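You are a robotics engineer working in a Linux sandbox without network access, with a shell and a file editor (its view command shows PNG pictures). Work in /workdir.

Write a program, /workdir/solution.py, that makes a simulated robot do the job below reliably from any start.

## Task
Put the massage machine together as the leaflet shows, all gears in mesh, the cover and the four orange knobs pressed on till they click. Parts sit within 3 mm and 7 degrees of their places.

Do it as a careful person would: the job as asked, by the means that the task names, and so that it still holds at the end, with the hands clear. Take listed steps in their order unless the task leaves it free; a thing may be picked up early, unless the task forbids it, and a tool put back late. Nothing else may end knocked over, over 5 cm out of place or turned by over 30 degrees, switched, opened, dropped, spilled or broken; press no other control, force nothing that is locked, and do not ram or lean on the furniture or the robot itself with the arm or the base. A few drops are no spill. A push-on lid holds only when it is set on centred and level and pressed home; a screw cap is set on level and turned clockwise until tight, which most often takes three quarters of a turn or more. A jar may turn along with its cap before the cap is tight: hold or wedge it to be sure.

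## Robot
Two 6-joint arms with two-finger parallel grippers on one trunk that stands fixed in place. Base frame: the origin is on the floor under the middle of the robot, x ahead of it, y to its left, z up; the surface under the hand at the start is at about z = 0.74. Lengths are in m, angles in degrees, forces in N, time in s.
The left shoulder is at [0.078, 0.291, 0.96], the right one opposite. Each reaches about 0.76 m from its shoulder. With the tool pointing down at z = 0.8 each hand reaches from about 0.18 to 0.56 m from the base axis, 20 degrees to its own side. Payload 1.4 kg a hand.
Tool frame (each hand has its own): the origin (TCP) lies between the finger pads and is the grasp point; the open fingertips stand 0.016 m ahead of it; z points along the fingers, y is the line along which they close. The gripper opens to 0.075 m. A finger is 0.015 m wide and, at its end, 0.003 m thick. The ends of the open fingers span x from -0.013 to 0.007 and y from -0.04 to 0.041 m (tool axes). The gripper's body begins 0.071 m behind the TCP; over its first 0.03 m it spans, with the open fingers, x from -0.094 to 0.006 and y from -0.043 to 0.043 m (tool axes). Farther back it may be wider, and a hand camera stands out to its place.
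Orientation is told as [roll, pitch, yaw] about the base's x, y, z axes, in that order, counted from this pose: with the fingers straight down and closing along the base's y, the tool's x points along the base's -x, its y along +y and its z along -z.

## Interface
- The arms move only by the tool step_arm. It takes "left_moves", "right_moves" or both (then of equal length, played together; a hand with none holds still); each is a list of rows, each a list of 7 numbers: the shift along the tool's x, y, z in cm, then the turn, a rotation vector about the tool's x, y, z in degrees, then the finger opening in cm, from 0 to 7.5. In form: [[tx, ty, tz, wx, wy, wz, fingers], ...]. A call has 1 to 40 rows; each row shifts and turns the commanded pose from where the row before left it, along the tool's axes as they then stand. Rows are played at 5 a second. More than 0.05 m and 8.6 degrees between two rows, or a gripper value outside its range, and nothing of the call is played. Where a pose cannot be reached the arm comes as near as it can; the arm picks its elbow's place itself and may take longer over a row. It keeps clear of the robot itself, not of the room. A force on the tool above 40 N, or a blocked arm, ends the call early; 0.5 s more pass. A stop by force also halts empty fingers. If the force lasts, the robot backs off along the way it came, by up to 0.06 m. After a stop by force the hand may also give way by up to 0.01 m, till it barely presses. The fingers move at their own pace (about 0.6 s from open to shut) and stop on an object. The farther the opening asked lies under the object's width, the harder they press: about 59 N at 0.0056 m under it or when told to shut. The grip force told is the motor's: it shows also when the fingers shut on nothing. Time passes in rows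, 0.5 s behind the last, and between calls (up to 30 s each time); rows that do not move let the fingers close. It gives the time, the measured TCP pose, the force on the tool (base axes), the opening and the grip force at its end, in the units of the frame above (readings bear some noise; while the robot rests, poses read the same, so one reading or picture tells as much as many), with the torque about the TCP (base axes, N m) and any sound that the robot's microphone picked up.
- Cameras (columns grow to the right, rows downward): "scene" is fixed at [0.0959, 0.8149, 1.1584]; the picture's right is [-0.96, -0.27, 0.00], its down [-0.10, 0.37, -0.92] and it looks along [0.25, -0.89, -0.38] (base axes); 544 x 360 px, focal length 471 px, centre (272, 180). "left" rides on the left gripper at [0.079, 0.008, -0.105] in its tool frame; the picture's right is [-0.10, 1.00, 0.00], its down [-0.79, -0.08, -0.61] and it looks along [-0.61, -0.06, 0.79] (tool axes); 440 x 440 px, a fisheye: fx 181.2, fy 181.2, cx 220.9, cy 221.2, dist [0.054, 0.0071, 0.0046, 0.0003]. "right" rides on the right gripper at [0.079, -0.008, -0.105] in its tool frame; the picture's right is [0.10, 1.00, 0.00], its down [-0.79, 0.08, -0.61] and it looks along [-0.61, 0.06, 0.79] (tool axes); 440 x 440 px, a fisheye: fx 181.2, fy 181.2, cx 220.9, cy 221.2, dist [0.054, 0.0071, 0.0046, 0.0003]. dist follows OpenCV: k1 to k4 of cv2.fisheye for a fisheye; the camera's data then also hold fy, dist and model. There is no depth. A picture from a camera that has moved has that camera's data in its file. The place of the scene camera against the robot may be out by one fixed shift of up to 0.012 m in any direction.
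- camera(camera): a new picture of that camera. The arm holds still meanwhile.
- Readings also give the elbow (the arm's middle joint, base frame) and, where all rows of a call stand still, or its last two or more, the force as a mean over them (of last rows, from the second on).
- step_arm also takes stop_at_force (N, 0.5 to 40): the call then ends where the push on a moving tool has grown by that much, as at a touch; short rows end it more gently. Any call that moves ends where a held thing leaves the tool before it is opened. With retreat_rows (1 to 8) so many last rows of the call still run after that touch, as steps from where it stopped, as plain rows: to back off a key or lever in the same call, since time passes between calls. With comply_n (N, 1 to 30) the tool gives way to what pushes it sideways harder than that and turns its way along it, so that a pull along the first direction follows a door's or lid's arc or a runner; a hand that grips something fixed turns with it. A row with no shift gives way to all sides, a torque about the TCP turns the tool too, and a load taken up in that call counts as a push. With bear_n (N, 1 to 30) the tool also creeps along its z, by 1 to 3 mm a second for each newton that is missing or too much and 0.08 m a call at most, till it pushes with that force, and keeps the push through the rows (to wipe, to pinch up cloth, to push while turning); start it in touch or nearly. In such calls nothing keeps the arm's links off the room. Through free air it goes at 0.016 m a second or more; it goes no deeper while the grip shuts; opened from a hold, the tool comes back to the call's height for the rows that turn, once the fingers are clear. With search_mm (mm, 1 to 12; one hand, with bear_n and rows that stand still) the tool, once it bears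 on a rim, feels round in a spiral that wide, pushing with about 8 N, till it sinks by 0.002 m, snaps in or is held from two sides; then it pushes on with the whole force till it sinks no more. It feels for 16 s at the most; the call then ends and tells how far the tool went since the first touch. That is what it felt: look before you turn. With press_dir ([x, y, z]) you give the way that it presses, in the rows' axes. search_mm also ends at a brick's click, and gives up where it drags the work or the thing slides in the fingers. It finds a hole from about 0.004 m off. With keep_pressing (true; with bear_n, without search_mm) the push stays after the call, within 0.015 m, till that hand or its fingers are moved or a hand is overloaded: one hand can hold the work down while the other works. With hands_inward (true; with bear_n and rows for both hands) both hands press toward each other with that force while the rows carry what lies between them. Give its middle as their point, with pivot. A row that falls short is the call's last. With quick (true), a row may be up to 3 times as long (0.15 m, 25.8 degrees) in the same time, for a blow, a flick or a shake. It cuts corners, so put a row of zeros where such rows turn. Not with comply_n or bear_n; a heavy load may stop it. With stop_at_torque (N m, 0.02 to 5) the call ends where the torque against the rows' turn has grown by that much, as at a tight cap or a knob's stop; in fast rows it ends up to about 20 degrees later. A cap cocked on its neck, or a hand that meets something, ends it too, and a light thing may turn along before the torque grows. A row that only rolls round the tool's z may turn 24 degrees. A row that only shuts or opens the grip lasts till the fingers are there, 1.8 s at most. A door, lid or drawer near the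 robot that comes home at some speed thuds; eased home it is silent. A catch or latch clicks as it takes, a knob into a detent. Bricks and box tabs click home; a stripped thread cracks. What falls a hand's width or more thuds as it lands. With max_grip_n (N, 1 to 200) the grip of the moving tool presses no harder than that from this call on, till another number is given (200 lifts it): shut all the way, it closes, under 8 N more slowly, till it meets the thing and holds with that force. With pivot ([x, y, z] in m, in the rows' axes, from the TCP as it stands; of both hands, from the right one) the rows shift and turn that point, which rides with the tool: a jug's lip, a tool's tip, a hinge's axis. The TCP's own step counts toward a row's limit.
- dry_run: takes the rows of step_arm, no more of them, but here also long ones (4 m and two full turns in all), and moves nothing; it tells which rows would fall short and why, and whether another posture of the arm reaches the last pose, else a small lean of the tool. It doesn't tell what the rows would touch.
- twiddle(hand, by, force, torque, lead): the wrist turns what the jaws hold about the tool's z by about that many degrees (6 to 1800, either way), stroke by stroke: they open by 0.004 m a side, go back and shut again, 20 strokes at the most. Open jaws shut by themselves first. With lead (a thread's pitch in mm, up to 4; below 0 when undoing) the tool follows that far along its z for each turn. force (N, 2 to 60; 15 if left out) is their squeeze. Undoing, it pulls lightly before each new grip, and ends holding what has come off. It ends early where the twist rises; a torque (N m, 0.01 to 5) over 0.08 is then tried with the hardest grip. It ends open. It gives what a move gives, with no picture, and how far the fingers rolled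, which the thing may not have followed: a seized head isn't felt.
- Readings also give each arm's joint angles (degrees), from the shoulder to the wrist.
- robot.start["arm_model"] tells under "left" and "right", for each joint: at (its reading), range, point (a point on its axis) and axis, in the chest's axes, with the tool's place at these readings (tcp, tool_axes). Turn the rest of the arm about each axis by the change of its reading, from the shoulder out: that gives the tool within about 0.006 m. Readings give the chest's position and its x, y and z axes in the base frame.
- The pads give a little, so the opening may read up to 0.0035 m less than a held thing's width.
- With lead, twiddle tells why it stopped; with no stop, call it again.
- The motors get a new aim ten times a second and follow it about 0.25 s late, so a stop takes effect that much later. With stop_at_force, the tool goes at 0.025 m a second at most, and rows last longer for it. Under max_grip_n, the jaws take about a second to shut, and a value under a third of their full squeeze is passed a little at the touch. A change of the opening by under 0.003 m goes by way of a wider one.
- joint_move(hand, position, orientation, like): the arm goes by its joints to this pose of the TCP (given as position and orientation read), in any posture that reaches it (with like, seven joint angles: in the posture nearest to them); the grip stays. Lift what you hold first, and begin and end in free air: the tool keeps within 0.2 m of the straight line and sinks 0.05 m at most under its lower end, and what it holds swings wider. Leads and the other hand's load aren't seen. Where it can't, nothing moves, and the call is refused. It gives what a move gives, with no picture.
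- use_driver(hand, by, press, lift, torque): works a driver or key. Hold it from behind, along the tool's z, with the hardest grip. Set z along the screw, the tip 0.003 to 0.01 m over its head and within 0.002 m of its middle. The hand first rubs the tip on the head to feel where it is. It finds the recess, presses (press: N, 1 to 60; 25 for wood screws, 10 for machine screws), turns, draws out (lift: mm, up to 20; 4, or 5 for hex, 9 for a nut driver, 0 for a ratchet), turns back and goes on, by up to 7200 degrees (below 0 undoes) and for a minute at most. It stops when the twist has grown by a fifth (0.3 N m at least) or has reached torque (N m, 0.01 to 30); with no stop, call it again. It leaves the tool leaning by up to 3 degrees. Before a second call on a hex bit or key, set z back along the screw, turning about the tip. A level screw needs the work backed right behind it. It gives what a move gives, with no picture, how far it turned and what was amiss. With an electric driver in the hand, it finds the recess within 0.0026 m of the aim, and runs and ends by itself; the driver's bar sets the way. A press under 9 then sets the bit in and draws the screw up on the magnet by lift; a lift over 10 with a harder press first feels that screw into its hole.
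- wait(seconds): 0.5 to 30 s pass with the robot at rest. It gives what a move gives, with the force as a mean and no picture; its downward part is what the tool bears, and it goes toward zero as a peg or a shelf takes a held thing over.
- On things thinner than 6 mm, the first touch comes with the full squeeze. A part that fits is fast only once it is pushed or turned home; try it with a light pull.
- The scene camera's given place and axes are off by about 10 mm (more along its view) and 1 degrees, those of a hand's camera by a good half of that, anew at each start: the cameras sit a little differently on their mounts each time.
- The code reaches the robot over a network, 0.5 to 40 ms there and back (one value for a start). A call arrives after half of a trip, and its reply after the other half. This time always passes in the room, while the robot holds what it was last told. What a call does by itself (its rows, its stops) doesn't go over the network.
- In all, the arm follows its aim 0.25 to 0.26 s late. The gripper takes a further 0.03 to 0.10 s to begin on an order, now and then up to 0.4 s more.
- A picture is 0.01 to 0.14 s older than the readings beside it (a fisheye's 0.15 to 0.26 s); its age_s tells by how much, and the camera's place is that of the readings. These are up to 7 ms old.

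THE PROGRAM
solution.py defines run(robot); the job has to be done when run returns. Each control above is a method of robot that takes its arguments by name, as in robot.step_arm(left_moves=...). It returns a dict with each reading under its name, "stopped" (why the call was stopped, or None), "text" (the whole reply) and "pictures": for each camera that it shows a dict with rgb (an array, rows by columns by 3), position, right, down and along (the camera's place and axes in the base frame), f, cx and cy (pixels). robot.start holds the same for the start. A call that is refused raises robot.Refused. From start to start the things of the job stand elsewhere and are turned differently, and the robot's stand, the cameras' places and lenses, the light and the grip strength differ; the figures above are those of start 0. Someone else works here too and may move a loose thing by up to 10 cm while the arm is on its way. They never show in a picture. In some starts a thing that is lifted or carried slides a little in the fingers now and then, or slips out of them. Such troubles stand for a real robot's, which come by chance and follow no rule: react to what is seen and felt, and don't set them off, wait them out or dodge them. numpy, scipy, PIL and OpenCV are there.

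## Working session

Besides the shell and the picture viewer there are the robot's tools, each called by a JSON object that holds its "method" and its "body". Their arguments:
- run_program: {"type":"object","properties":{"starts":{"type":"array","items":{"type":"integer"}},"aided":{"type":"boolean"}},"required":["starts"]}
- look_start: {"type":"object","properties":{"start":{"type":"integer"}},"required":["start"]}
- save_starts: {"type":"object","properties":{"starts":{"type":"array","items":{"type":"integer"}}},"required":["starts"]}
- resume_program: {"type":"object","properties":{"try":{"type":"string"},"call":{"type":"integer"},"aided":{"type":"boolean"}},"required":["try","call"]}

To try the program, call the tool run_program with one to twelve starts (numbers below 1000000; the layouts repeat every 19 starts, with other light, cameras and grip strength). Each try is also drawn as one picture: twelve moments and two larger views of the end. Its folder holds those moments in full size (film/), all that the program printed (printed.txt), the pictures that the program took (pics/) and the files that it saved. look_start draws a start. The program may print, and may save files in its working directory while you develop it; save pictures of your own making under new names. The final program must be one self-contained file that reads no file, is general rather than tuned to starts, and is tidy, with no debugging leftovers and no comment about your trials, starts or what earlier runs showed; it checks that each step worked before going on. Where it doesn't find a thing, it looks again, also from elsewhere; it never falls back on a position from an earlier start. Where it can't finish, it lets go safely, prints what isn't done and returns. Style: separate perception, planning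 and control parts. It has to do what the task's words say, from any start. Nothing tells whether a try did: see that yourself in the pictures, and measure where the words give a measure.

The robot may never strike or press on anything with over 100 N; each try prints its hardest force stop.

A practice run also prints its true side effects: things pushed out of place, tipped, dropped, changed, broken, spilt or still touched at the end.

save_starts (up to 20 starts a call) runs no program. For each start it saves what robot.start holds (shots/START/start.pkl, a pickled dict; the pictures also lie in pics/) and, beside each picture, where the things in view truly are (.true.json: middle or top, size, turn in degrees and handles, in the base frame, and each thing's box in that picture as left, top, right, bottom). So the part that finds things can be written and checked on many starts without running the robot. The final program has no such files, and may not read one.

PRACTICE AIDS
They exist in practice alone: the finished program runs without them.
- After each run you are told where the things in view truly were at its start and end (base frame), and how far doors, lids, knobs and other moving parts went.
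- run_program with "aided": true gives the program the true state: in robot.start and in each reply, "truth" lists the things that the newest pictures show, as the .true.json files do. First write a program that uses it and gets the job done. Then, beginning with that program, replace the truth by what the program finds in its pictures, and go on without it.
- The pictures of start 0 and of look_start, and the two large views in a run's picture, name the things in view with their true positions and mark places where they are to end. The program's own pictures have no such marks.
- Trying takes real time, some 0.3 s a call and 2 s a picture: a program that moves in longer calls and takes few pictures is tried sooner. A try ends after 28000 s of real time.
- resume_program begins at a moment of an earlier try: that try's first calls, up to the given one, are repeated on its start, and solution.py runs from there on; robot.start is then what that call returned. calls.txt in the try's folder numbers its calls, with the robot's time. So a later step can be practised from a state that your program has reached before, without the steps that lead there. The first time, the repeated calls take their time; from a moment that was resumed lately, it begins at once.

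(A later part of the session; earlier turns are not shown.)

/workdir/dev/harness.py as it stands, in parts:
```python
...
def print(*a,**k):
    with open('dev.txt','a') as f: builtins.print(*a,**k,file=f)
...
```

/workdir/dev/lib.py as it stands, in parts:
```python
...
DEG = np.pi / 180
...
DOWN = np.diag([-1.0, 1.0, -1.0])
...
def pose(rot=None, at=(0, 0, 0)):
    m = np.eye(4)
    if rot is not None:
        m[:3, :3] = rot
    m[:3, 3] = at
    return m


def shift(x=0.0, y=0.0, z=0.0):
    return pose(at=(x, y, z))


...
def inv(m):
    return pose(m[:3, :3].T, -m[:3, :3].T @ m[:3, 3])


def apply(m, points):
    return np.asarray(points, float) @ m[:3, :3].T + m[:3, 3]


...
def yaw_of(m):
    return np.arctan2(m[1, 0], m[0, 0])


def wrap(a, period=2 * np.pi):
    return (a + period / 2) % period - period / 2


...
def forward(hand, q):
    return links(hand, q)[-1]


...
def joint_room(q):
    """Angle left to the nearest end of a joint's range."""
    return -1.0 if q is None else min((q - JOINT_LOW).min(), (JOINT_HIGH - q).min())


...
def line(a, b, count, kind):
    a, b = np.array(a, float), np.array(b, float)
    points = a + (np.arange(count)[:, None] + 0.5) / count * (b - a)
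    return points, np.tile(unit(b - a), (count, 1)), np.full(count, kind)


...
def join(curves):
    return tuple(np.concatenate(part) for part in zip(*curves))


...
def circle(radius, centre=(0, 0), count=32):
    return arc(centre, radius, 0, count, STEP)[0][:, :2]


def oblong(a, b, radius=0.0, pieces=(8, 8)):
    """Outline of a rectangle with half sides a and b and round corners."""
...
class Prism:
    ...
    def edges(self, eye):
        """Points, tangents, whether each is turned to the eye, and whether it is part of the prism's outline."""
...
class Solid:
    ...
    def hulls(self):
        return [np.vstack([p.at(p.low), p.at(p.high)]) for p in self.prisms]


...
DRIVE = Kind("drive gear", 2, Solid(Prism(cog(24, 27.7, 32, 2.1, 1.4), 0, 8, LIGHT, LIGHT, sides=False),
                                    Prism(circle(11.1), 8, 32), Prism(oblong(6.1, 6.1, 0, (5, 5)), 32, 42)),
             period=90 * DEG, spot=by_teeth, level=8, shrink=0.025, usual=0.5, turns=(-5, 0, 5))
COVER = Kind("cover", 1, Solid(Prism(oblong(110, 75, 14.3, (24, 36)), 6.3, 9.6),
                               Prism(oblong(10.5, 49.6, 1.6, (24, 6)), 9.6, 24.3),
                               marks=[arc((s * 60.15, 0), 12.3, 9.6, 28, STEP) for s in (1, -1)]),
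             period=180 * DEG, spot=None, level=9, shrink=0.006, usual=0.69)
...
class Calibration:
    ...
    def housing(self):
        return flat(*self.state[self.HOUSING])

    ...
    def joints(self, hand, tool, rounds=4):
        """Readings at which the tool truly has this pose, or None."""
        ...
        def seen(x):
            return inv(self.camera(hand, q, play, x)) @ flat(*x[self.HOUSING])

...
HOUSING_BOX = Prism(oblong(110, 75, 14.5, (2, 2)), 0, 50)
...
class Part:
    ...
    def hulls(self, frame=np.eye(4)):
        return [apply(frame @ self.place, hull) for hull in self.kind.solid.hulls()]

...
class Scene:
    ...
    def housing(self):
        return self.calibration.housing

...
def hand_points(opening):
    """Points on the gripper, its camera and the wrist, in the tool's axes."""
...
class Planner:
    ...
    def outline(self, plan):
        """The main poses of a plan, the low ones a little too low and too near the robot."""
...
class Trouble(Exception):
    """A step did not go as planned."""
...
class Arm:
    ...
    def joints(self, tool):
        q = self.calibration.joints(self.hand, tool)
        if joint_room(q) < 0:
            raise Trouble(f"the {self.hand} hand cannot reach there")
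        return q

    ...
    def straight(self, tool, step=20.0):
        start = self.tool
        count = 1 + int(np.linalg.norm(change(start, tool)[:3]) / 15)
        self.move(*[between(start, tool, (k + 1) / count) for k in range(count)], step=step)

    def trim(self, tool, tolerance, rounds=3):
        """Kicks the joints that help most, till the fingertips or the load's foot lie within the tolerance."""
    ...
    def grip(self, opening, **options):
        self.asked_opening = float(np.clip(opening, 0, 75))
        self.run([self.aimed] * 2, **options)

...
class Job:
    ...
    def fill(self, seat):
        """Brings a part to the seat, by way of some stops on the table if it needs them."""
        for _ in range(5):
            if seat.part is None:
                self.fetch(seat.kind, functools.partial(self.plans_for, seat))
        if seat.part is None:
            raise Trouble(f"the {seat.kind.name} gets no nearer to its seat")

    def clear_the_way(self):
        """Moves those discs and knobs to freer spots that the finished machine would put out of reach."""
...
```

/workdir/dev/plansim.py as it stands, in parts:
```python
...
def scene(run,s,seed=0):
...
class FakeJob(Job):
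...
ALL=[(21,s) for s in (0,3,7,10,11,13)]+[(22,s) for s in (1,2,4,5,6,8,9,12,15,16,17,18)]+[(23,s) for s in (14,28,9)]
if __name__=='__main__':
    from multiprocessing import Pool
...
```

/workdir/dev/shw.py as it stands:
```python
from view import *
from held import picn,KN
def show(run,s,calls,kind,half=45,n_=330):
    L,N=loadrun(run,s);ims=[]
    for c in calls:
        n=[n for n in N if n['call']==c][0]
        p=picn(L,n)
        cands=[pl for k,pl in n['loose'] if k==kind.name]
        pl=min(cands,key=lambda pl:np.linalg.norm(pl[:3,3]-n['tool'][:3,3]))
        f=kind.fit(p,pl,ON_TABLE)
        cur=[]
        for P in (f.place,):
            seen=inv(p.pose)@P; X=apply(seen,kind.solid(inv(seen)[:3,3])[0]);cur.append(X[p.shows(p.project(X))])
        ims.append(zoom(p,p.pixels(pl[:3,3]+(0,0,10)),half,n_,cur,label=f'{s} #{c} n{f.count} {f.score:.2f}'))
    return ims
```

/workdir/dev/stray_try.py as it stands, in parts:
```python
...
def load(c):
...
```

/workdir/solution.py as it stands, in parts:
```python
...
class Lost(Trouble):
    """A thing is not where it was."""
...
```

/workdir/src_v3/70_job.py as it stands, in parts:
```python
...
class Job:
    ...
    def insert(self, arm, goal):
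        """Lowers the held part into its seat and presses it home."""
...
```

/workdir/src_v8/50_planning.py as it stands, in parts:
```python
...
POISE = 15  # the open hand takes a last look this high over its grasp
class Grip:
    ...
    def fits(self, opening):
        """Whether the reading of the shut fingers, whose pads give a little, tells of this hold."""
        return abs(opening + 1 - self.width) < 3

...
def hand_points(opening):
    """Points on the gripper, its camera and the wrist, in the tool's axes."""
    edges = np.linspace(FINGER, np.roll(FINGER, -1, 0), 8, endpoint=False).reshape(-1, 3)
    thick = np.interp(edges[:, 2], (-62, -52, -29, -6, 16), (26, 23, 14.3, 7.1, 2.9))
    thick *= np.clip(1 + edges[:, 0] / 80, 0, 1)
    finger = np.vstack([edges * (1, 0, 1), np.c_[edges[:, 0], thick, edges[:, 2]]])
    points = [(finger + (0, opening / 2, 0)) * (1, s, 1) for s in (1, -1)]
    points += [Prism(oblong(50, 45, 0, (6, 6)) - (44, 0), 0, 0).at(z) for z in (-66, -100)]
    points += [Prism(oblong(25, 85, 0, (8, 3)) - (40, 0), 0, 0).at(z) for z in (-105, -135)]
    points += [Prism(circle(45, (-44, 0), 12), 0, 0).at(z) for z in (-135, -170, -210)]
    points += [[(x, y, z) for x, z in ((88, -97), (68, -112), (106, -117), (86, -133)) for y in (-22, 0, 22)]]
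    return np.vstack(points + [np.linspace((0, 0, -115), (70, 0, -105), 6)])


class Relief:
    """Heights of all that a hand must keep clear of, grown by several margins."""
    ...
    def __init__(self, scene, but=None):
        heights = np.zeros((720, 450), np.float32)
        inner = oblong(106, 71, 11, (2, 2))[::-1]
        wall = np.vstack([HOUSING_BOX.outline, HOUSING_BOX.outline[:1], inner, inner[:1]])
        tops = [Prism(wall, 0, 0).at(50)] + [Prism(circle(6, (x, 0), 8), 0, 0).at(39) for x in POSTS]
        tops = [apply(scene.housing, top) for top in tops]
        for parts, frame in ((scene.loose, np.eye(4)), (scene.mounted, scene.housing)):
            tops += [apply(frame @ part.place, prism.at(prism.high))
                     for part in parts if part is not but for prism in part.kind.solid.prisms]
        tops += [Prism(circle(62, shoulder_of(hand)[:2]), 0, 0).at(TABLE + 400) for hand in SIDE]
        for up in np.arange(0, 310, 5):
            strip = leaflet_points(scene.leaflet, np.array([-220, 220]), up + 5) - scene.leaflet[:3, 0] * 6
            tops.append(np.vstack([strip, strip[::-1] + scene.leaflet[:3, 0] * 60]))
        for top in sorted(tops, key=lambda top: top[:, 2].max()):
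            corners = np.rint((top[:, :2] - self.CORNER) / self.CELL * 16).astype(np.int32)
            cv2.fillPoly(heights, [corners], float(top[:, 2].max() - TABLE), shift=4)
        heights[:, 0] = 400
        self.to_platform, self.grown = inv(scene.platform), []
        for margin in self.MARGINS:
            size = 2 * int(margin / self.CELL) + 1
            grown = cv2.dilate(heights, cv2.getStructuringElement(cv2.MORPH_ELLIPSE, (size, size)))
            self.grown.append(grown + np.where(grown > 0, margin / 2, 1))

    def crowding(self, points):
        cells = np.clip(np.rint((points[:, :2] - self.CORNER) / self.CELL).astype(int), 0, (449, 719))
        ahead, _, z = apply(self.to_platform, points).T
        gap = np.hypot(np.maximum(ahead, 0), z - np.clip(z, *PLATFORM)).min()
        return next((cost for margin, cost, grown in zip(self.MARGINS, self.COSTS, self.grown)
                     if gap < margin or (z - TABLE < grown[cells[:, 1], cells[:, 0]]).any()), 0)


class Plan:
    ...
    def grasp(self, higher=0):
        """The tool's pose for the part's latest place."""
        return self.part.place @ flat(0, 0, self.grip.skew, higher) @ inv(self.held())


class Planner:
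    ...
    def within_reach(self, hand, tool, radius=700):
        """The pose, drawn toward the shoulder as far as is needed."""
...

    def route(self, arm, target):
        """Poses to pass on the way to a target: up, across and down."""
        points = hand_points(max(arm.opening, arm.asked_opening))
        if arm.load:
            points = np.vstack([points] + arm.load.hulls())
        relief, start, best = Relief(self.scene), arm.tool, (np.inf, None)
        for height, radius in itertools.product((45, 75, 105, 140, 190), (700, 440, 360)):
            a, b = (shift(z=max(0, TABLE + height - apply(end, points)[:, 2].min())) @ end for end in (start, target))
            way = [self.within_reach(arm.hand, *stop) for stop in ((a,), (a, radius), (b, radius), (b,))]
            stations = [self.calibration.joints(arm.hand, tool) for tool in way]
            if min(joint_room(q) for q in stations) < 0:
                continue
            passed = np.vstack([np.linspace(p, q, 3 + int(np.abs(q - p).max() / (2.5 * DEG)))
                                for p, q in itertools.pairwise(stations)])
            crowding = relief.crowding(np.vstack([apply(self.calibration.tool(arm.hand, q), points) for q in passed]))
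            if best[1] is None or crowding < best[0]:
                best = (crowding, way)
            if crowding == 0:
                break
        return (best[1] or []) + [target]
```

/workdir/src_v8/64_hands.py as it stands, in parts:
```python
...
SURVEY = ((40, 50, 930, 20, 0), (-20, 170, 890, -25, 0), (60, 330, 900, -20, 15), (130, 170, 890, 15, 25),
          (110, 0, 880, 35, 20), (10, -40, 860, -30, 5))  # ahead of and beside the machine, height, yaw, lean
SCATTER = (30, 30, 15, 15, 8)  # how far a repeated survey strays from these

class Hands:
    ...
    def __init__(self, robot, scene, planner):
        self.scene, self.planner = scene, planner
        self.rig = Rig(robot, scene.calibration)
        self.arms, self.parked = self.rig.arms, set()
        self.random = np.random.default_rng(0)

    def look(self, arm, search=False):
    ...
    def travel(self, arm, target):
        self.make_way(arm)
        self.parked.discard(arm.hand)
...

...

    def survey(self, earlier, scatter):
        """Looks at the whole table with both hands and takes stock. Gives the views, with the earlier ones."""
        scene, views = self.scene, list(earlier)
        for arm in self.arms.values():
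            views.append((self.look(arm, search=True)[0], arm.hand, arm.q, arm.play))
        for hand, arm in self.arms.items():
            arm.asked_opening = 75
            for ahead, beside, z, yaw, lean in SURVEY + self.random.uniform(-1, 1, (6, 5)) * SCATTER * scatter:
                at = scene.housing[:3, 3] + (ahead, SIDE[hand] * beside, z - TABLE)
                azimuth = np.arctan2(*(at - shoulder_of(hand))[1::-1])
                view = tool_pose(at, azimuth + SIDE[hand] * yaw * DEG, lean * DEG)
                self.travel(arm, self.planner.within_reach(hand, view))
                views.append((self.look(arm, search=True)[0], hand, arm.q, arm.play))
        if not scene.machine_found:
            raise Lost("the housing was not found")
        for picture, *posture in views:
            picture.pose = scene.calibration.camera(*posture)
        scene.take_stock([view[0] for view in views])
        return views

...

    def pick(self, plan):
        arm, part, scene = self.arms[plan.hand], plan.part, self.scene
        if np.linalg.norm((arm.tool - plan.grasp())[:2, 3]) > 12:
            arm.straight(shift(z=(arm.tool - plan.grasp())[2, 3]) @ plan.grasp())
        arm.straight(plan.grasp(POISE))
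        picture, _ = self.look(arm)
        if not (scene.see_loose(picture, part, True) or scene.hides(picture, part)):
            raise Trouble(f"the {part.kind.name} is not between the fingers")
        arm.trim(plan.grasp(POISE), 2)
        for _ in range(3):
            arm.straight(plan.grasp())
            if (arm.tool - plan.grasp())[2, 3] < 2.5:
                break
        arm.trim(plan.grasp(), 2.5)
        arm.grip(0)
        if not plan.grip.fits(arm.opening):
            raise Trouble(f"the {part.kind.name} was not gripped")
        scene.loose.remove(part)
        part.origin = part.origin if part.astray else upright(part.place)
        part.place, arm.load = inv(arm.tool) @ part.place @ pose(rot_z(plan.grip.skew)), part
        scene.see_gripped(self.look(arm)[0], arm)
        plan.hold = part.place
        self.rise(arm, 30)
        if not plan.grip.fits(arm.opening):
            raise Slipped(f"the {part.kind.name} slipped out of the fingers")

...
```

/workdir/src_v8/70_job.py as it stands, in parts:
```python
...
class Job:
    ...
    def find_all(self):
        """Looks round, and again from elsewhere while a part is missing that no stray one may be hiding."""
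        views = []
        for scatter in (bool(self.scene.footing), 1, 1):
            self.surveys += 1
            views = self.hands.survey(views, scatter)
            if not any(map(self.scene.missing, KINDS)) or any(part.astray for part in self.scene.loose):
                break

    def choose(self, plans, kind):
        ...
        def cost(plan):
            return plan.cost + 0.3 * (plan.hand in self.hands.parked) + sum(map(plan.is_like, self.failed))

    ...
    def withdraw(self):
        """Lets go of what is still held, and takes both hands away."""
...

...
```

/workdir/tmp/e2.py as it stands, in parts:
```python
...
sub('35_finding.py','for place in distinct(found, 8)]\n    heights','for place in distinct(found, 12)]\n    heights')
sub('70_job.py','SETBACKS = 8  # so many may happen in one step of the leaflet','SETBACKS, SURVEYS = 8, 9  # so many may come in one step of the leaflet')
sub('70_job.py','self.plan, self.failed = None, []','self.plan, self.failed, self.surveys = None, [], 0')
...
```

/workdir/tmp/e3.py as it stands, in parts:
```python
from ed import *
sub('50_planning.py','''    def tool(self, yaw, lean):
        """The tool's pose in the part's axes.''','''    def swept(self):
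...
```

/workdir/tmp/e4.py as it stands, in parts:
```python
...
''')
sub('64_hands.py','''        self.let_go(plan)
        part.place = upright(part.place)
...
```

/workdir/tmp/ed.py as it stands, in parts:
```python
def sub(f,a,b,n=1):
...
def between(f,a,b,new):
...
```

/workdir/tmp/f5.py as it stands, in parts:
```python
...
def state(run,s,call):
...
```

```bash
cd /workdir && export OMP_NUM_THREADS=1 OPENBLAS_NUM_THREADS=1; cat > tmp/s7.py <<'P'
import sys;sys.path.insert(0,'/workdir/dev')
from stock import *
import re
R=pickle.load(open('tmp/s6.pkl','rb'))
D=[]
for run,s,h,Ts,w,text in R:
    m=re.search(r'row ([\d, ]+) \(row (\d+): ([^;]+); short by ([\d.]+)',text)
    first=int(m.group(2)) if m else 99
    for i,T in enumerate(Ts):
        if i+1>first: break
        if T[0,3]<330 and T[2,3]<900: D.append((h,T,w,float(m.group(4))*1e3 if i+1==first else 0, m.group(3) if i+1==first else ''))
import collections
print(len(D),collections.Counter(d[4] for d in D))
def gap(X): return np.hypot(np.maximum(X[:,0]-160,0),X[:,2]-np.clip(X[:,2],800,860)).min()
F=[]
for h,T,w,short,why in D:
    P=hand_points(w);cam=P[-18:];rest=P[:-18]
    F.append((gap(apply(T,cam)),gap(apply(T,rest)),short,'body' in why,wrap(yaw_of(T@pose(DOWN)))/DEG,*T[:3,3],np.arcsin(T[2,0])/DEG))
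F=np.array(F);pickle.dump((D,F),open('tmp/s7.pkl','wb'))
im=np.full((600,1200,3),255,np.uint8)
for v in range(0,120,10):
    cv2.line(im,(v*5,0),(v*5,600),(220,220,220));cv2.line(im,(0,599-v*5),(600,599-v*5),(220,220,220))
for hot in (0,1):
  for f in F[F[:,3]==hot]:
    c=(0,0,255) if hot else (0,140,0)
    if f[0]<120: cv2.circle(im,(int(f[0]*5),int(599-f[1]*5)),2,c,-1)
    cv2.circle(im,(int(900+f[4]*1.6),int(599-(f[5]-150)*3)),2,c,-1)
cv2.imwrite('tmp/a.png',im)
B=F[F[:,3]==1];seen=set()
for f in B[np.argsort(B[:,4])]:
    key=(round(f[4]/15),round(f[8]/5),round(f[5]/15))
    if key not in seen: seen.add(key);print(f.round())
P
python tmp/s7.py
```

```text
5959 Counter({'': 5768, "the arm would meet the robot's body": 191})
[ 109.    8.    7.    1. -180.  266.  223.  790.    4.]
[ 115.    7.    6.    1. -180.  262.  220.  808.    3.]
[  98.    0.   14.    1. -179.  257.  216.  777.    2.]
[  88.   17.    3.    1. -117.  217.  168.  784.  -36.]
[  88.    1.   12.    1. -117.  213.  169.  763.  -44.]
[  89.   22.   12.    1. -105.  244.  153.  774.  -12.]
[ 37.   3.  20.   1. -93. 212. -26. 776.  -2.]
[ 33.   0.  10.   1. -93. 209. -26. 776. -12.]
[ 44.   1.  15.   1. -90. 222. 224. 752. -12.]
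[ 53.   0.  20.   1. -88. 218. 139. 801.   3.]
[ 45.   0.  23.   1. -88. 218. 137. 796.  -1.]
[ 34.   0.  22.   1. -88. 219. 143. 800. -21.]
[ 10.   0.  13.   1. -78. 210. -25. 754.  -2.]
[ 20.   3.   6.   1. -75. 227. 222. 773. -11.]
[ 37.   0.  20.   1. -73. 218. 139. 800.  -1.]
[  40.    1.   19.    1.  -27.  180. -103.  795.    7.]
[ 69.   0.   3.   1. -15. 175. 143. 831.  13.]
[ 48.   3.  19.   1.  -1. 170. -38. 808.   5.]
[ 85.   1.   7.   1.  -1. 172. -23. 828.  19.]
[ 42.   2.  18.   1.  -1. 168. -38. 807.   1.]
[   0.    2.    4.    1.   13.  173. -186.  751.    6.]
[ 83.   0.  17.   1.  18. 174. 392. 825.  23.]
[  72.    0.    4.    1.   33.  182. -100.  824.    9.]
[ 50.   4.   7.   1.  49. 209. 121. 801.   8.]
[  5.   0.   5.   1.  62. 216. 137. 757.   8.]
[  0.   0.  16.   1.  62. 215. 137. 756.   4.]
[ 10.   0.  22.   1.  67. 217. 137. 814. -23.]
[ 28.   0.  19.   1.  67. 218. 139. 813. -13.]
[ 44.   1.  16.   1.  68. 218. 141. 811.  -3.]
[  0.   0.  19.   1.  69. 206. 136. 779. -21.]
[  0.   0.   6.   1.  69. 207. 136. 777. -11.]
[  0.   0.  10.   1.  70. 204. 137. 753.  -1.]
[  0.   0.  14.   1.  74. 201.   7. 759.  -6.]
[ 28.   0.  13.   1.  74. 207.   5. 800.  -5.]
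[ 11.   0.  23.   1.  74. 221. 220. 753.  -8.]
[ 48.   4.   7.   1.  77. 227. 147. 808.  -1.]
[ 27.   0.  20.   1.  82. 218. 136. 814. -23.]
[ 37.   0.  20.   1.  83. 218. 138. 812. -13.]
[ 50.   0.  22.   1.  83. 218. 140. 811.  -3.]
[ 17.   0.  14.   1.  84. 204. 133. 757. -22.]
[ 16.   0.  19.   1.  84. 204. 133. 754. -12.]
[ 16.   0.  23.   1.  85. 203. 135. 752.  -2.]
[ 19.   0.   4.   1.  89. 204.   8. 781.  -5.]
[ 14.   0.  20.   1.  89. 201.   5. 763. -15.]
[ 25.   0.  12.   1.  89. 207.   4. 805. -15.]
[ 14.   0.  16.   1.  90. 202.   3. 767. -25.]
[ 23.   0.  13.   1.  91. 208.   1. 808. -25.]
[ 62.   4.  13.   1.  92. 227. 147. 808.  -1.]
[ 52.   3.   9.   1.  92. 227. 145. 808. -11.]
[ 43.   0.   7.   1.  93. 223. 140. 809. -20.]
[113.   9.  12.   1. 148. 275.  19. 762.   0.]
[103.   0.  17.   1. 166. 260. 129. 761.  -2.]
[ 96.   3.   8.   1. 179. 274.  48. 794.  15.]
```

View /workdir/tmp/a.png

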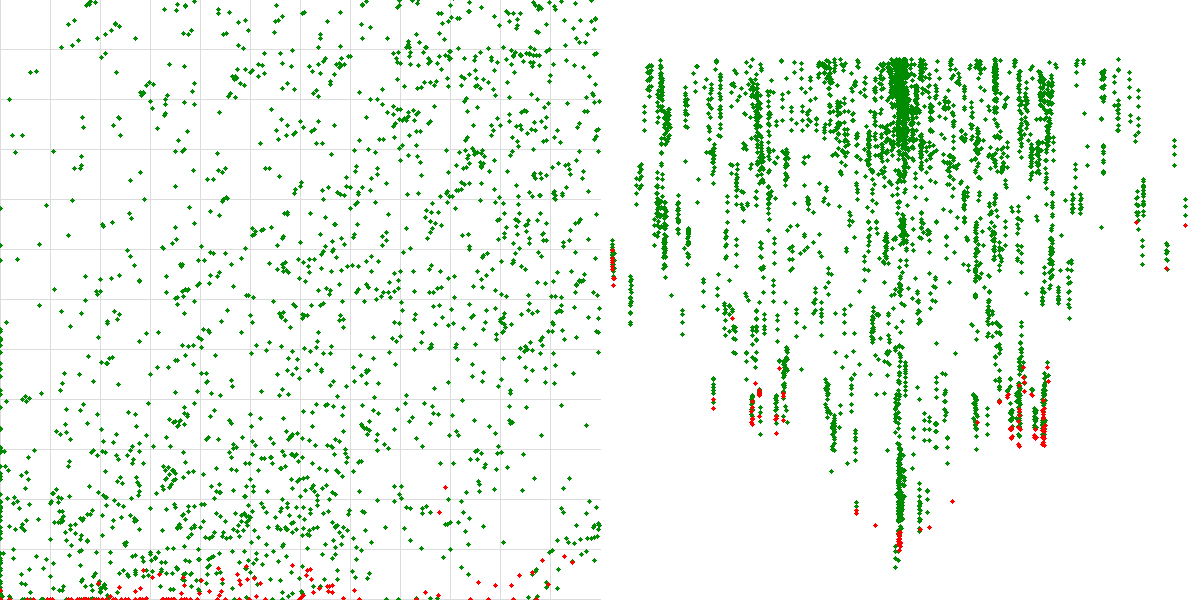

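```bash
cd /workdir && export OMP_NUM_THREADS=1 OPENBLAS_NUM_THREADS=1; cat > dev/movesim.py <<'P'
"""movesim.py what first last : plan feasibility after the other person has moved the housing / a part"""
import sys;sys.path.insert(0,'/workdir/dev')
from plansim import *
def foot(kind,place):
    o=HOUSING_BOX.outline if kind is None else (kind.solid.prisms[0].outline)
    o=cv2.convexHull(np.float32(o))[:,0]
    o=np.vstack([np.linspace(a,b,2+int(np.linalg.norm(a-b)/4),endpoint=False) for a,b in zip(o,np.roll(o,-1,0))])
    return np.float32(apply(place,np.c_[o,np.zeros(len(o))])[:,:2])
def apart(a,b):
    d=np.linalg.norm(a[:,None]-b,axis=-1).min()
    inside=cv2.pointPolygonTest(a,tuple(map(float,b[0])),False)>0 or cv2.pointPolygonTest(b,tuple(map(float,a[0])),False)>0
    return -d if inside else d
def moved(what,k):
    r=np.random.default_rng(k)
    while True:
        run,s=ALL[r.integers(19)];sc=scene(run,s,k+1)
        things=[(None,sc.housing)]+[(p.kind,p.place) for p in sc.loose]
        i=0 if what=='h' else r.integers(1,len(things))
        for _ in range(30):
            a=r.uniform(0,6.283);d=r.uniform(40,100)*np.array([np.cos(a),np.sin(a)])
            new=shift(*d)@things[i][1];f=foot(things[i][0],new)
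            gaps=[apart(f,foot(*t)) for j,t in enumerate(things) if j!=i]
            L=apply(inv(sc.leaflet),np.c_[f,np.zeros(len(f))])
            if min(gaps)>12 and f[:,0].min()>195 and f[:,0].max()<740 and np.abs(f[:,1]).max()<500 and not ((L[:,0]>-12)&(np.abs(L[:,1])<222)).any(): break
        else: continue
        if i==0: sc.calibration.state[72:74]+=d
        else: sc.loose[i-1].place=new
        sc.footing=[pt[:2] for p in sc.loose for pt in np.vstack(p.hulls())]
        return sc,(s,'housing' if i==0 else things[i][0].name,new[:2,3].round().tolist(),round(float(min(gaps))))
def body_ok(pl,plan):
    P=hand_points(plan.grip.wide)[:-18]
    for T in pl.outline(plan):
        q=pl.calibration.joints(plan.hand,T)
        if joint_room(q)<0: return False
        X=apply(forward(plan.hand,q),P)
        if np.hypot(np.maximum(X[:,0]-160,0),X[:,2]-np.clip(X[:,2],800,860)).min()<5: return False
    return True
class Checked(FakeJob):
    def fetch(s,kind,make):
        def best():
            for p in sorted(make(),key=lambda p:p.cost):
                if body_ok(s.planner,p): return [p]
            return []
        FakeJob.fetch(s,kind,best)
def msim(what,k):
    sc,tag=moved(what,k);j=Checked(sc);t=time.time()
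    try:
        for seats in j.steps:
            if seats[0].kind in (DRIVE,COVER):
                try: j.clear_the_way()
                except Lost: j.out.append('(noclear)')
            for seat in seats: j.fill(seat)
    except Lost as e: j.out.append('FAIL '+str(e).replace('array','')+' H'+str(sc.housing[:2,3].round()))
    print(what,k,tag,' '.join(j.out),'%.0fs'%(time.time()-t),flush=True)
if __name__=='__main__':
    from multiprocessing import Pool
    ks=range(int(sys.argv[2]),int(sys.argv[3])) if len(sys.argv)==4 and ',' not in sys.argv[2] else [int(a) for a in sys.argv[2].split(',') if a]
    with Pool(2) as pool: pool.starmap(msim,[(w,k) for w in sys.argv[1] for k in ks],1)
P
timeout 570 python dev/movesim.py h 0 50 > tmp/ms_h0.txt 2>&1; cut -c1-230 tmp/ms_h0.txt | grep -c . ; grep FAIL tmp/ms_h0.txt | cut -c1-260; tail -3 tmp/ms_h0.txt | cut -c1-260
```

```text
23
h 6 (6, 'housing', [464.0, -61.0], 22) FAIL battery[([645.,   2.])] H[464. -61.] 19s
h 5 (9, 'housing', [546.0, -163.0], 17) batR40*(6) batR10 motR20 idlR20 idlR50*(5) idlR0 FAIL drive gear[] H[ 546. -163.] 35s
h 8 (12, 'housing', [322.0, 11.0], 15) batR0 motL20 idlR0 idlL0 driL0 driR30 covR0 disL0 disL0 knoL0 knoL0 knoL-8 FAIL knob[([210., -19.])] H[322.  11.] 56s
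h 9 (5, 'housing', [333.0, -12.0], 13) batR-8 motL10 idlR0 idlL0 driR0 driL0 covR0 disL0 disL0 knoL0 knoL0 knoL-8 FAIL knob[([229.,  83.])] H[333. -12.] 55s
h 10 (14, 'housing', [376.0, 125.0], 15) batR20 motL10 idlL30 idlR30 (noclear) driL20 driL30 (noclear) covL20 disL0 disL0 knoL0 knoL0 knoR10 FAIL knob[([271., 206.])] H[376. 125.] 81s
h 21 (6, 'housing', [468.0, -64.0], 21) FAIL battery[([645.,   2.])] H[468. -64.] 19s
h 22 (9, 'housing', [545.0, -134.0], 15) batR40* batR10 motR20 idlR20 idlR50* idlR10 FAIL drive gear[] H[ 545. -134.] 33s
h 21 (6, 'housing', [468.0, -64.0], 21) FAIL battery[([645.,   2.])] H[468. -64.] 19s
h 20 (17, 'housing', [449.0, -69.0], 15) batR30* batR0 motL30 idlL20 idlR20 driR30 driL40* driR0 covR10 disR10 disL30 knoL10 knoR10 knoR0 knoL0* knoR10 69s
h 22 (9, 'housing', [545.0, -134.0], 15) batR40* batR10 motR20 idlR20 idlR50* idlR10 FAIL drive gear[] H[ 545. -134.] 33s
```

```bash
cd /workdir && cat src/40_calibration.py; sed -n 1,58p src/25_solids.py; cat tmp/ed.py
```

```text
# ----------------------------------------------------------------------------
# Perception: where the hands truly are, learnt from pictures of the housing
# ----------------------------------------------------------------------------
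SLACK = np.radians([0.145, 0.055, 0.03, 0.047, 0.056, 0.05])  # half the play in each joint's gear


class Calibration:
    """Kalman filter over both arms' reading errors and the housing's place on the table."""

    OFFSET, BASE, MOUNT, SAG, PLAY, DRIFT = (slice(6 * i, 6 * i + 6) for i in range(6))
    ARM_MEAN = np.r_[np.radians([0, 0.6, -0.4, 0, 0, 0]), 0, 0, -2.6, 0, -1.05 * DEG, 0, 0.55, [0] * 5,
                     np.radians([0, 0.042, 0.05, 0.475, 2.2, 0]), -SLACK, [0] * 6]
    ARM_SPREAD = np.r_[np.radians([1, 0.5, 0.5, 2.7, 2.3, 2.7]), 12, 4, 2, np.radians([0.35, 0.3, 0.2]),
                       0.3, 0.3, 0.5, [0.3 * DEG] * 3, np.radians([1e-4, 0.015, 0.05, 0.15, 0.3, 1e-4]),
                       [0.03 * DEG] * 6, [0.7] * 3, [0.09 * DEG] * 3]
    ARM = {"left": slice(0, 36), "right": slice(36, 72)}
    HOUSING = slice(72, 75)

    def __init__(self):
        self.state = np.r_[self.ARM_MEAN, self.ARM_MEAN, 400, 0, 0]
        self.doubt = np.diag(np.r_[self.ARM_SPREAD, self.ARM_SPREAD, 1, 1, 1] ** 2)
        self.mounts = {hand: nominal_mount(hand) for hand in SIDE}

    @property
    def housing(self):
        return flat(*self.state[self.HOUSING])

    def set_housing(self, place, spread=(50, 50, 0.3)):
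        self.state[self.HOUSING] = place[0, 3], place[1, 3], yaw_of(place)
        self.doubt[self.HOUSING, :] = self.doubt[:, self.HOUSING] = 0
        self.loosen_housing(spread)

    def loosen_housing(self, spread):
        self.doubt[self.HOUSING, self.HOUSING] += np.diag(np.square(spread))

    def travelled(self, hand, distance):
        """What a picture told about the small unexplained error fades as the arm moves on."""
        keep = np.exp(-(distance + 5) / 80)
        drift = np.arange(72)[self.ARM[hand]][self.DRIFT]
        self.state[drift] *= keep
        self.doubt[drift, :] *= keep
        self.doubt[:, drift] *= keep
        self.doubt[drift, drift] += (1 - keep ** 2) * self.ARM_SPREAD[self.DRIFT] ** 2

    def tool(self, hand, q, play=0.0, state=None):
        """True tool pose for read joint angles; `play` tells on which side each joint's slack lies."""
        x = (self.state if state is None else state)[self.ARM[hand]]
        bent = q + x[self.OFFSET] + x[self.SAG] * gravity_torques(links(hand, q)) + x[self.PLAY] * play
        shoulder = shift(60, 300 * SIDE[hand], 900)
        flange = shoulder @ nudge(x[self.BASE]) @ inv(shoulder) @ forward(hand, bent)
        return flange @ nudge(x[self.DRIFT] - (0, 0, 2.9, 0, 0, 0))

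    def mount(self, hand, state=None):
        x = (self.state if state is None else state)[self.ARM[hand]]
        return nudge(x[self.MOUNT]) @ self.mounts[hand]

    def camera(self, hand, q, play, state=None):
        return self.tool(hand, q, play, state) @ self.mount(hand, state)

    def joints(self, hand, tool, rounds=4):
        """Readings at which the tool truly has this pose, or None."""
        offset = self.state[self.ARM[hand]][self.OFFSET]
        aim = tool
        for _ in range(rounds):
            q = inverse(hand, aim)
            if q is None:
                return None
            q = q - offset
            aim = aim @ inv(self.tool(hand, q)) @ tool
        return q

    def _view(self, hand, q, play, state):
        """The housing's pose in the camera's axes, and its derivative by the state."""
        def seen(x):
            return inv(self.camera(hand, q, play, x)) @ flat(*x[self.HOUSING])

        here, jacobian = seen(state), np.zeros((6, 75))
        for i in np.r_[self.ARM[hand], self.HOUSING]:
            jacobian[:, i] = change(here, seen(state + 1e-5 * (np.arange(75) == i))) / 1e-5
        return here, jacobian

    def expect(self, hand, q, play):
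        seen, jacobian = self._view(hand, q, play, self.state)
        return seen, jacobian @ self.doubt @ jacobian.T

    def is_news(self, hand, q, play, fit):
        """Whether the housing is seen too far from where it was for an error of the arm to explain."""
        seen, doubt = self.expect(hand, q, play)
        miss = change(seen, fit.seen)
        return miss @ np.linalg.solve(doubt + np.linalg.pinv(fit.info), miss) > 30

    def learn(self, hand, q, play, fit):
        state = self.state
        for _ in range(5):
            seen, jacobian = self._view(hand, q, play, state)
            doubt = np.linalg.solve(np.eye(75) + self.doubt @ jacobian.T @ fit.info @ jacobian, self.doubt)
            miss = change(seen, fit.seen) + jacobian @ (state - self.state)
            before, state = state, self.state + doubt @ jacobian.T @ (fit.pull + fit.info @ miss)
            if np.abs(jacobian @ (state - before) * (1, 1, 1, 200, 200, 200)).max() < 3:
                break
        self.state, self.doubt = state, (doubt + doubt.T) / 2


def find_mount(picture, hand, opening):
    """The camera's place on the gripper, from the outline of the fingers."""
    prior = inv(nominal_mount(hand))
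    along = nominal_mount(hand)[:3, 2]
    guesses = [prior @ pose(at=along * d + aside) for d in (-12, -6, 0, 6, 12)
               for aside in ((0, 0, 0), (0, 5, 0), (0, -5, 0), (4, 0, 3), (-4, 0, -3))]
    fit = best_fit(picture, guesses, fingers_shape(opening), [6] * 3 + [0.006] * 3, prior=prior)
    return inv(fit.seen), fit.score
# ----------------------------------------------------------------------------
# Perception: solids made of upright prisms, and which of their edges show
# ----------------------------------------------------------------------------
def circle(radius, centre=(0, 0), count=32):
    return arc(centre, radius, 0, count, STEP)[0][:, :2]


def oblong(a, b, radius=0.0, pieces=(8, 8)):
    """Outline of a rectangle with half sides a and b and round corners."""
    outline = []
    for turn, (u, v) in enumerate(((a, b), (b, a), (a, b), (b, a))):
        side = np.linspace((u, radius - v), (u, v - radius), pieces[turn % 2], endpoint=False)
        if radius:
            angles = np.linspace(0, np.pi / 2, 4 if radius > 3 else 1, endpoint=False)
            side = np.vstack([side, (u - radius, v - radius) + radius * np.c_[np.cos(angles), np.sin(angles)]])
        outline.append(side @ rot_z(turn * np.pi / 2)[:2, :2].T)
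    return np.vstack(outline)


def cog(teeth, root, tip, foot, crest):
    """Outline of a gear with a tooth on the x axis; foot and crest are the tooth's half widths."""
    flank = np.linspace((np.sqrt(root ** 2 - foot ** 2), -foot), (tip, -crest), 3)
    tooth = np.vstack([flank, flank[::-1] * (1, -1)])
    return np.vstack([tooth @ rot_z(2 * np.pi * k / teeth)[:2, :2].T for k in range(teeth)])


class Prism:
    """`look` is how its outline looks against other things, `crease` how it looks against its own solid."""

    def __init__(self, outline, low, high, look=STEP, crease=STEP, sides=True):
        self.outline, self.low, self.high = outline, low, high
        self.look, self.crease, self.sides = look, crease, sides

    def at(self, z, outline=None):
        outline = self.outline if outline is None else outline
        return np.c_[outline, np.full(len(outline), z)]

    def edges(self, eye):
        """Points, tangents, whether each is turned to the eye, and whether it is part of the prism's outline."""
        ahead = np.roll(self.outline, -1, 0)
        middles, tangents = (self.outline + ahead) / 2, self.at(0, unit(ahead - self.outline))
        turned = facing((self.at(self.low, middles), tangents), eye)
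        flips = np.sign(np.roll(turned, 1)) - np.sign(turned)
        always = np.ones(len(middles), bool)
        top, foot = np.sign(eye[2] - np.array([self.high, self.low]))
        rows = [(self.at(self.high, middles), top * tangents, always, top * turned < 0.05),
                (self.at(self.low, middles), foot * tangents, (turned > 0.08) | (foot < 0), foot * turned > 0)]
        if self.sides:
            upright = np.outer(np.where(flips > 0, 1, -1), (0, 0, 1))
            steep = np.hypot(*eye[:2]) > 0.15 * eye[2]
            rows += [(self.at(self.low + u * (self.high - self.low)), upright, (flips != 0) & steep, always)
                     for u in (0.2, 0.4, 0.6, 0.8)]
        return join(rows)


class Solid:
    """A part's shape. Called with the eye's place, it gives the edges that show from there."""

def sub(f,a,b,n=1):
    f='/workdir/src/'+f if not f.startswith(('/','dev')) else f
    s=open(f).read(); assert s.count(a)>=1,(f,a); open(f,'w').write(s.replace(a,b) if n==0 else s.replace(a,b,n))
def between(f,a,b,new):
    "replaces from the start of a up to (not including) b"
    f='/workdir/src/'+f if not f.startswith(('/','dev')) else f
    s=open(f).read(); i=s.index(a); j=s.index(b,i+1) if b else len(s); open(f,'w').write(s[:i]+new+s[j:])
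```

```bash
cd /workdir && cat src/67_insertion.py; cat src/00_head.py
```

```text
# ----------------------------------------------------------------------------
# Control: putting a held part into its seat
# ----------------------------------------------------------------------------
LOOKOUTS = ((0, 0, 0), (55, 0, 35), (30, 90, 45), (30, -90, 45), (0, 0, 70))  # ahead of and beside a seat, higher
TRIES = (0, 0, 2, -2, 3.5, -3.5)  # offsets along the line of sight, where a picture tells least


class Insertion:
    def __init__(self, hands, plan):
        self.hands, self.scene, self.planner = hands, hands.scene, hands.planner
        self.plan, self.part, self.kind = plan, plan.part, plan.part.kind
        self.arm, self.clicks = hands.arms[plan.hand], hands.rig.clicks
        self.turn = 0  # which of the turns that look alike the part goes in with
        self.leeway = 1.3 if self.kind is KNOB else 2.2  # a part that is felt to stand higher may have missed its seat

    @property
    def goal(self):
        return alike(self.kind, self.plan.seat.goal())[self.turn]

    @property
    def clicked(self):
        return self.hands.rig.clicks > self.clicks

    def held(self):
        """The held part's place in the housing."""
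        return inv(self.scene.housing) @ self.arm.tool @ self.part.place

    def offset(self):
        return (self.held() - self.goal)[:3, 3]

    def tool_over(self, height, aside=(0, 0)):
        return self.scene.housing @ shift(*aside, height) @ self.goal @ inv(self.part.place)

    def look(self, search=False):
        """Looks at the machine and at the held part. Returns whether each was seen."""
        picture, seen = self.hands.look(self.arm, search)
        held = self.scene.see_held(picture, self.arm)
        if self.kind is KNOB and seen:
            self.scene.see_disc_turn(picture.without(self.part.hulls(self.arm.tool)), self.plan.seat.mate.part)
        return seen, held

    def hover(self, ahead=0, beside=0, higher=0):
        """Brings the held part over its seat, or near it."""
        goals = [self.scene.housing @ goal for goal in alike(self.kind, self.plan.seat.goal())]
        self.turn = self.planner.best_turn(self.plan, self.part.place, goals)
        if self.turn is None:
            raise Trouble(f"the {self.kind.name} cannot be put in as it is held")
        tool = self.tool_over(max(self.scene.machine_height() + 10 - self.goal[2, 3], DEPTH[self.kind] + 20))
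        tool = pose(at=rot_z(yaw_of(tool)) @ (-ahead, beside, higher)) @ tool
        self.hands.travel(self.arm, self.planner.within_reach(self.arm.hand, tool))

    def carry(self):
        """Brings the held part over its seat, with a look at the machine on the way."""
        for lookout in LOOKOUTS[self.kind is COVER:]:
            self.hover(*lookout)
            if self.look(search=True)[0]:
                if np.linalg.norm(self.offset()[:2]) > 10:
                    self.hover()
                return
        raise Lost("the machine was not seen")

    def line_up(self, height, aside=(0, 0)):
        """Brings the held part level and straight over its goal."""
        for _ in range(3):
            self.arm.straight(self.tool_over(height, aside))
            if not self.look()[1] and self.kind is COVER:
                raise Trouble("the cover is not seen in the fingers")
            miss = change(shift(*aside, height) @ self.goal, self.held())
            if np.linalg.norm(miss[:2]) < 7 and np.linalg.norm(miss[3:]) < (3 if self.kind is COVER else 7) * DEG:
                self.arm.trim(self.tool_over(height, aside), 0.7)
                return
        raise Trouble(f"the {self.kind.name} does not come over its seat")

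    def wiggle(self, force):
        """Presses while the held part is led round a small circle and turned to and fro."""
        foot = pose(at=(self.arm.tool @ self.part.place)[:3, 3])
        radius, turn = (2.5 if self.kind is KNOB else 4), {IDLER: 6, DRIVE: 4, DISC: 5}.get(self.kind, 1.5) * DEG
        moves = [flat(radius * np.cos(a), radius * np.sin(a), turn * np.sin(a / 2), 0)
                 for a in np.linspace(0, 4 * np.pi, 15)]
        self.arm.bear(force, 20, [foot @ move @ inv(foot) for move in moves + [np.eye(4)]])

    def seen_in_seat(self):
        """The part's place against its goal in a new picture, or None."""
        place = self.scene.see_in_seat(self.hands.look(self.arm)[0], self.kind, self.goal)
        return None if place is None else inv(self.goal) @ place

    def is_down(self):
        """Whether the held part has gone all the way down, by what is felt and seen."""
        seen, felt = self.seen_in_seat(), self.offset()[2]
        if seen is None:
            return felt < self.leeway
        return seen[2, 3] < 4 and felt < (self.leeway if self.kind is KNOB else 6)

    def lower(self):
        """Lowers the held part into its seat."""
        depth, drift = DEPTH[self.kind], np.zeros(2)
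        if self.kind is COVER:
            self.line_up(31)
        for attempt, distance in enumerate(TRIES):
            if attempt or self.offset()[2] > depth + 26:
                self.arm.straight(self.tool_over(depth + 18))
            if attempt and self.kind is KNOB:
                self.look()
            aside = distance * unit((inv(self.scene.housing) @ self.arm.tool)[:2, 0])
            self.line_up(depth + 5, aside + drift)
            self.arm.bear(6)
            touch = self.offset()
            if touch[2] > self.leeway and not self.clicked:
                self.wiggle(6)
            for force in (14, 28):
                if self.kind is COVER and not self.clicked and self.offset()[2] < depth - 2:
                    self.arm.bear(force, 12)
            if self.clicked or (self.kind is not COVER and self.is_down()):
                return
            drift = np.clip(drift - 0.6 * (touch[:2] - aside), -2.5, 2.5)
            self.hands.rise(self.arm, depth + 4 - self.offset()[2])
        raise Trouble(f"the {self.kind.name} does not go in")

    def press(self, force):
        """Presses on the released part with the shut fingertips, so that it can follow its seat."""
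        arm = self.arm
        arm.grip(0)
        top = apply(self.scene.housing @ self.goal, (0, 0, self.kind.solid.height + (5 if self.kind is KNOB else 14)))
        tip = (np.clip(-40 * arm.tool[2, 0], -4, 4), 0, 16)
        over = pose(arm.tool[:3, :3], top - arm.tool[:3, :3] @ tip)
        arm.straight(over)
        arm.trim(over, 1.5)
        arm.bear(force, 12)
        self.hands.rise(arm, 20)

    def is_home(self):
        """Whether the released part has clicked or, if it has no catch, has stayed down. Notes how it is turned."""
        if self.kind in (COVER, KNOB):
            return self.clicked
        seen = self.seen_in_seat()
        if seen is not None:
            self.part.place = self.goal @ pose(rot_z(yaw_of(seen)))
        return seen is None or seen[2, 3] < 4.5

    def release(self):
        """Lets go of the part in its seat, and presses it home if it needs that."""
        seat = self.plan.seat
        self.part.place, seat.part = self.goal, self.part
        self.scene.mounted.append(self.part)
        seat.done = self.is_home()
        for force in (10, 18, 28):
            if not seat.done:
                with contextlib.suppress(Trouble):
                    self.press(force)
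                seat.done = self.is_home()
        if not seat.done and self.seen_in_seat() is None:
            self.scene.mounted.remove(self.part)
            seat.part = None
            raise Lost(f"the {self.kind.name} has left its seat")

    def run(self):
        self.carry()
        try:
            self.lower()
            self.hands.let_go(self.plan)
        except Slipped:
            self.hands.let_go(self.plan)
            if self.seen_in_seat() is None:
                raise
        self.release()
"""Assembles the massage machine with two arms and their hand cameras."""
import contextlib
import copy
import dataclasses
import functools
import itertools

import cv2
import numpy as np
from scipy.spatial.transform import Rotation
```

```bash
cd /workdir/tmp && cat > e1.py <<'P'
from ed import *
# ---- C: cruder collision shapes, give up early when the hand is held up
sub('50_planning.py',"thick *= np.clip(1 + edges[:, 0] / 80, 0, 1)","thick *= np.minimum(1 + edges[:, 0] / 160, 1)")
sub('50_planning.py','''        inner = oblong(106, 71, 11, (2, 2))[::-1]
        wall = np.vstack([HOUSING_BOX.outline, HOUSING_BOX.outline[:1], inner, inner[:1]])
''','''        outer, inner = oblong(110, 75, 4, (2, 2)), oblong(106, 71, 11, (2, 2))[::-1]
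        wall = np.vstack([outer, outer[:1], inner, inner[:1]])
''')
between('64_hands.py',"        for _ in range(3):\n            arm.straight(plan.grasp())","        scene.loose.remove(part)",'''        self.seize(plan)
''')
sub('64_hands.py','''    def pick(self, plan):
''','''    def seize(self, plan):
        """Brings the poised hand down and shuts it on the part."""
        arm, name = self.arms[plan.hand], plan.part.kind.name
        arm.trim(plan.grasp(POISE), 2)
        for _ in range(3):
            arm.straight(plan.grasp())
            too_high = (arm.tool - plan.grasp())[2, 3]
            if too_high < 2.5:
                break
        if too_high > 8:
            raise Trouble(f"the hand is held up over the {name}")
        arm.trim(plan.grasp(), 2.5)
        arm.grip(0)
        if not plan.grip.fits(arm.opening):
            raise Trouble(f"the {name} was not gripped")

    def pick(self, plan):
''')
sub('64_hands.py','''        arm.trim(plan.grasp(POISE), 2)
        self.seize(plan)
''','''        self.seize(plan)
''')
sub('70_job.py',"+ sum(map(plan.is_like, self.failed))","+ 2 * sum(map(plan.is_like, self.failed))")
# ---- A: a second pattern of views
sub('64_hands.py','''SCATTER = (30''','''OUTSKIRTS = ((-60, 230, 860, 0, 0), (0, 430, 860, 0, 5), (140, 330, 860, 0, 25), (270, 430, 900, 0, 45),
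             (350, 270, 900, 0, 50), (350, 80, 900, 0, 50))  # the same for a closer look at the table's margins
SCATTER = (30''')
sub('64_hands.py','''    def survey(self, earlier, scatter):
''','''    def survey(self, earlier, pattern, scatter):
''')
sub('64_hands.py','''in SURVEY + self.random''','''in pattern + self.random''')
sub('64_hands.py','''                self.travel(arm, self.planner.within_reach(hand, view))
''','''                self.travel(arm, self.planner.in_free_air(hand, view))
''')
sub('50_planning.py','''    def route(self, arm, target):
''','''    def in_free_air(self, hand, tool):
        """The pose, drawn toward the shoulder till it is within reach and clear of what is known."""
        poses = [self.within_reach(hand, tool, radius) for radius in range(700, 400, -25)]
        if self.scene.leaflet is None:
            return poses[0]
        relief, points = Relief(self.scene), hand_points(75)
        return min(poses, key=lambda drawn: relief.crowding(apply(drawn, points)))

    def route(self, arm, target):
''')
sub('70_job.py','''        for scatter in (bool(self.scene.footing), 1, 1):
            self.surveys += 1
            views = self.hands.survey(views, scatter)
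''','''        for pattern in (SURVEY, OUTSKIRTS, SURVEY):
            self.surveys += 1
            views = self.hands.survey(views, pattern, scatter=self.scene.leaflet is not None)
''')
P
python e1.py && cd .. && cat dev/x24.py dev/x2.py | head -30; cat > dev/x25.py <<'P'
def _run(robot):
    job=Job(robot);views=[]
    for pattern in (SURVEY,OUTSKIRTS):
        views=job.hands.survey(views,pattern,job.scene.leaflet is not None)
    job.withdraw()
P
./build.sh dev/x25.py && sed -n '/def seize/,/def let_go/p' src/64_hands.py
```

```text
SURVEYS=3
def wide(arm,p):
    cal=arm.rig.calibration
    F=[fit_edges(p,inv(p.pose)@flat(x,y,a+k),housing_shape(),[30,30,30,.1,.1,.1],WIDEST) for x,y,a in box_places(p,790,10) for k in (0,np.pi)]
    if not F: return None
    f=max(F,key=lambda f:f.share(least=200)+f.share(RIDGE,VALLEY));print('wide',arm.hand,round(f.score,2),f.count,round(f.share(RIDGE,VALLEY),2))
    return f if f.share(least=200)>.5 and f.share(RIDGE,VALLEY)>.35 else None
def look(arm,tag='housing'):
    cal=arm.rig.calibration;p=arm.picture();f=None
    if arm.rig.known:
        seen,cov=cal.expect(arm.hand,arm.q,arm.play)
        p.balance(p.project(apply(seen,[(x,y,5) for x in range(-80,81,8) for y in range(-50,51,8)])))
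        f=fit_edges(p,seen,housing_shape(),cov*4,WIDEST)
        print(arm.hand,'housing',round(f.score,2),f.count,round(f.share(RIDGE,VALLEY),2),change(seen,f.seen)*[1,1,1,57.3,57.3,57.3])
        if f.share(least=150)<.55: f=None
    if f is None and tag=='housing': f=wide(arm,p)
    if f is not None:
        if not arm.rig.known: cal.set_housing(p.pose@f.seen);arm.rig.known=True
        cal.learn(arm.hand,arm.q,arm.play,f)
    p.pose=cal.camera(arm.hand,arm.q,arm.play)
    arm.rig.robot.note(kind=tag,hand=arm.hand,q=arm.q,play=arm.play,fit=f and f.__dict__,pose=p.pose,tool=arm.tool,opening=arm.opening)
    return p,f
def near(arm,at,yaw,lean):
    s=SIDE[arm.hand];sh=np.array([60,300*s]);at=np.array(at,float)
    for _ in range(40):
        d=at[:2]-sh;M=tool_pose(at,np.arctan2(d[1],d[0])+s*yaw*DEG,lean*DEG)
        if joint_room(arm.rig.calibration.joints(arm.hand,M))>.1: return M
        at[:2]-=10*unit(d)
def survey(rig):
    cal=rig.calibration;rig.known=False
    def seize(self, plan):
        """Brings the poised hand down and shuts it on the part."""
        arm, name = self.arms[plan.hand], plan.part.kind.name
        arm.trim(plan.grasp(POISE), 2)
        for _ in range(3):
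            arm.straight(plan.grasp())
            too_high = (arm.tool - plan.grasp())[2, 3]
            if too_high < 2.5:
                break
        if too_high > 8:
            raise Trouble(f"the hand is held up over the {name}")
        arm.trim(plan.grasp(), 2.5)
        arm.grip(0)
        if not plan.grip.fits(arm.opening):
            raise Trouble(f"the {name} was not gripped")

    def pick(self, plan):
        arm, part, scene = self.arms[plan.hand], plan.part, self.scene
        if np.linalg.norm((arm.tool - plan.grasp())[:2, 3]) > 12:
            arm.straight(shift(z=(arm.tool - plan.grasp())[2, 3]) @ plan.grasp())
        arm.straight(plan.grasp(POISE))
        picture, _ = self.look(arm)
        if not (scene.see_loose(picture, part, True) or scene.hides(picture, part)):
            raise Trouble(f"the {part.kind.name} is not between the fingers")
        self.seize(plan)
        scene.loose.remove(part)
        part.origin = part.origin if part.astray else upright(part.place)
        part.place, arm.load = inv(arm.tool) @ part.place @ pose(rot_z(plan.grip.skew)), part
        scene.see_gripped(self.look(arm)[0], arm)
        plan.hold = part.place
        self.rise(arm, 30)
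        if not plan.grip.fits(arm.opening):
            raise Slipped(f"the {part.kind.name} slipped out of the fingers")

    def let_go(self, plan):
```

```bash
cd /workdir/tmp && cat > e2.py <<'P'
from ed import *
sub('64_hands.py',"    def survey(self, earlier, pattern, scatter):","    def survey(self, earlier, pattern):")
sub('64_hands.py',"        self.random = np.random.default_rng(0)\n","        self.random, self.scatter = np.random.default_rng(0), 0\n")
sub('64_hands.py',"(6, 5)) * SCATTER * scatter:","(6, 5)) * self.scatter:")
sub('64_hands.py','''        if not scene.machine_found:
            raise Lost("the housing''','''        self.scatter = SCATTER
        if not scene.machine_found:
            raise Lost("the housing''')
sub('70_job.py',"pattern, scatter=self.scene.leaflet is not None)","pattern)")
sub('/workdir/dev/x25.py',",job.scene.leaflet is not None","")
P
python e2.py && cd .. && ./build.sh dev/x25.py && python -c "import ast;ast.parse(open('solution.py').read())"
```

```text
(no output)
```

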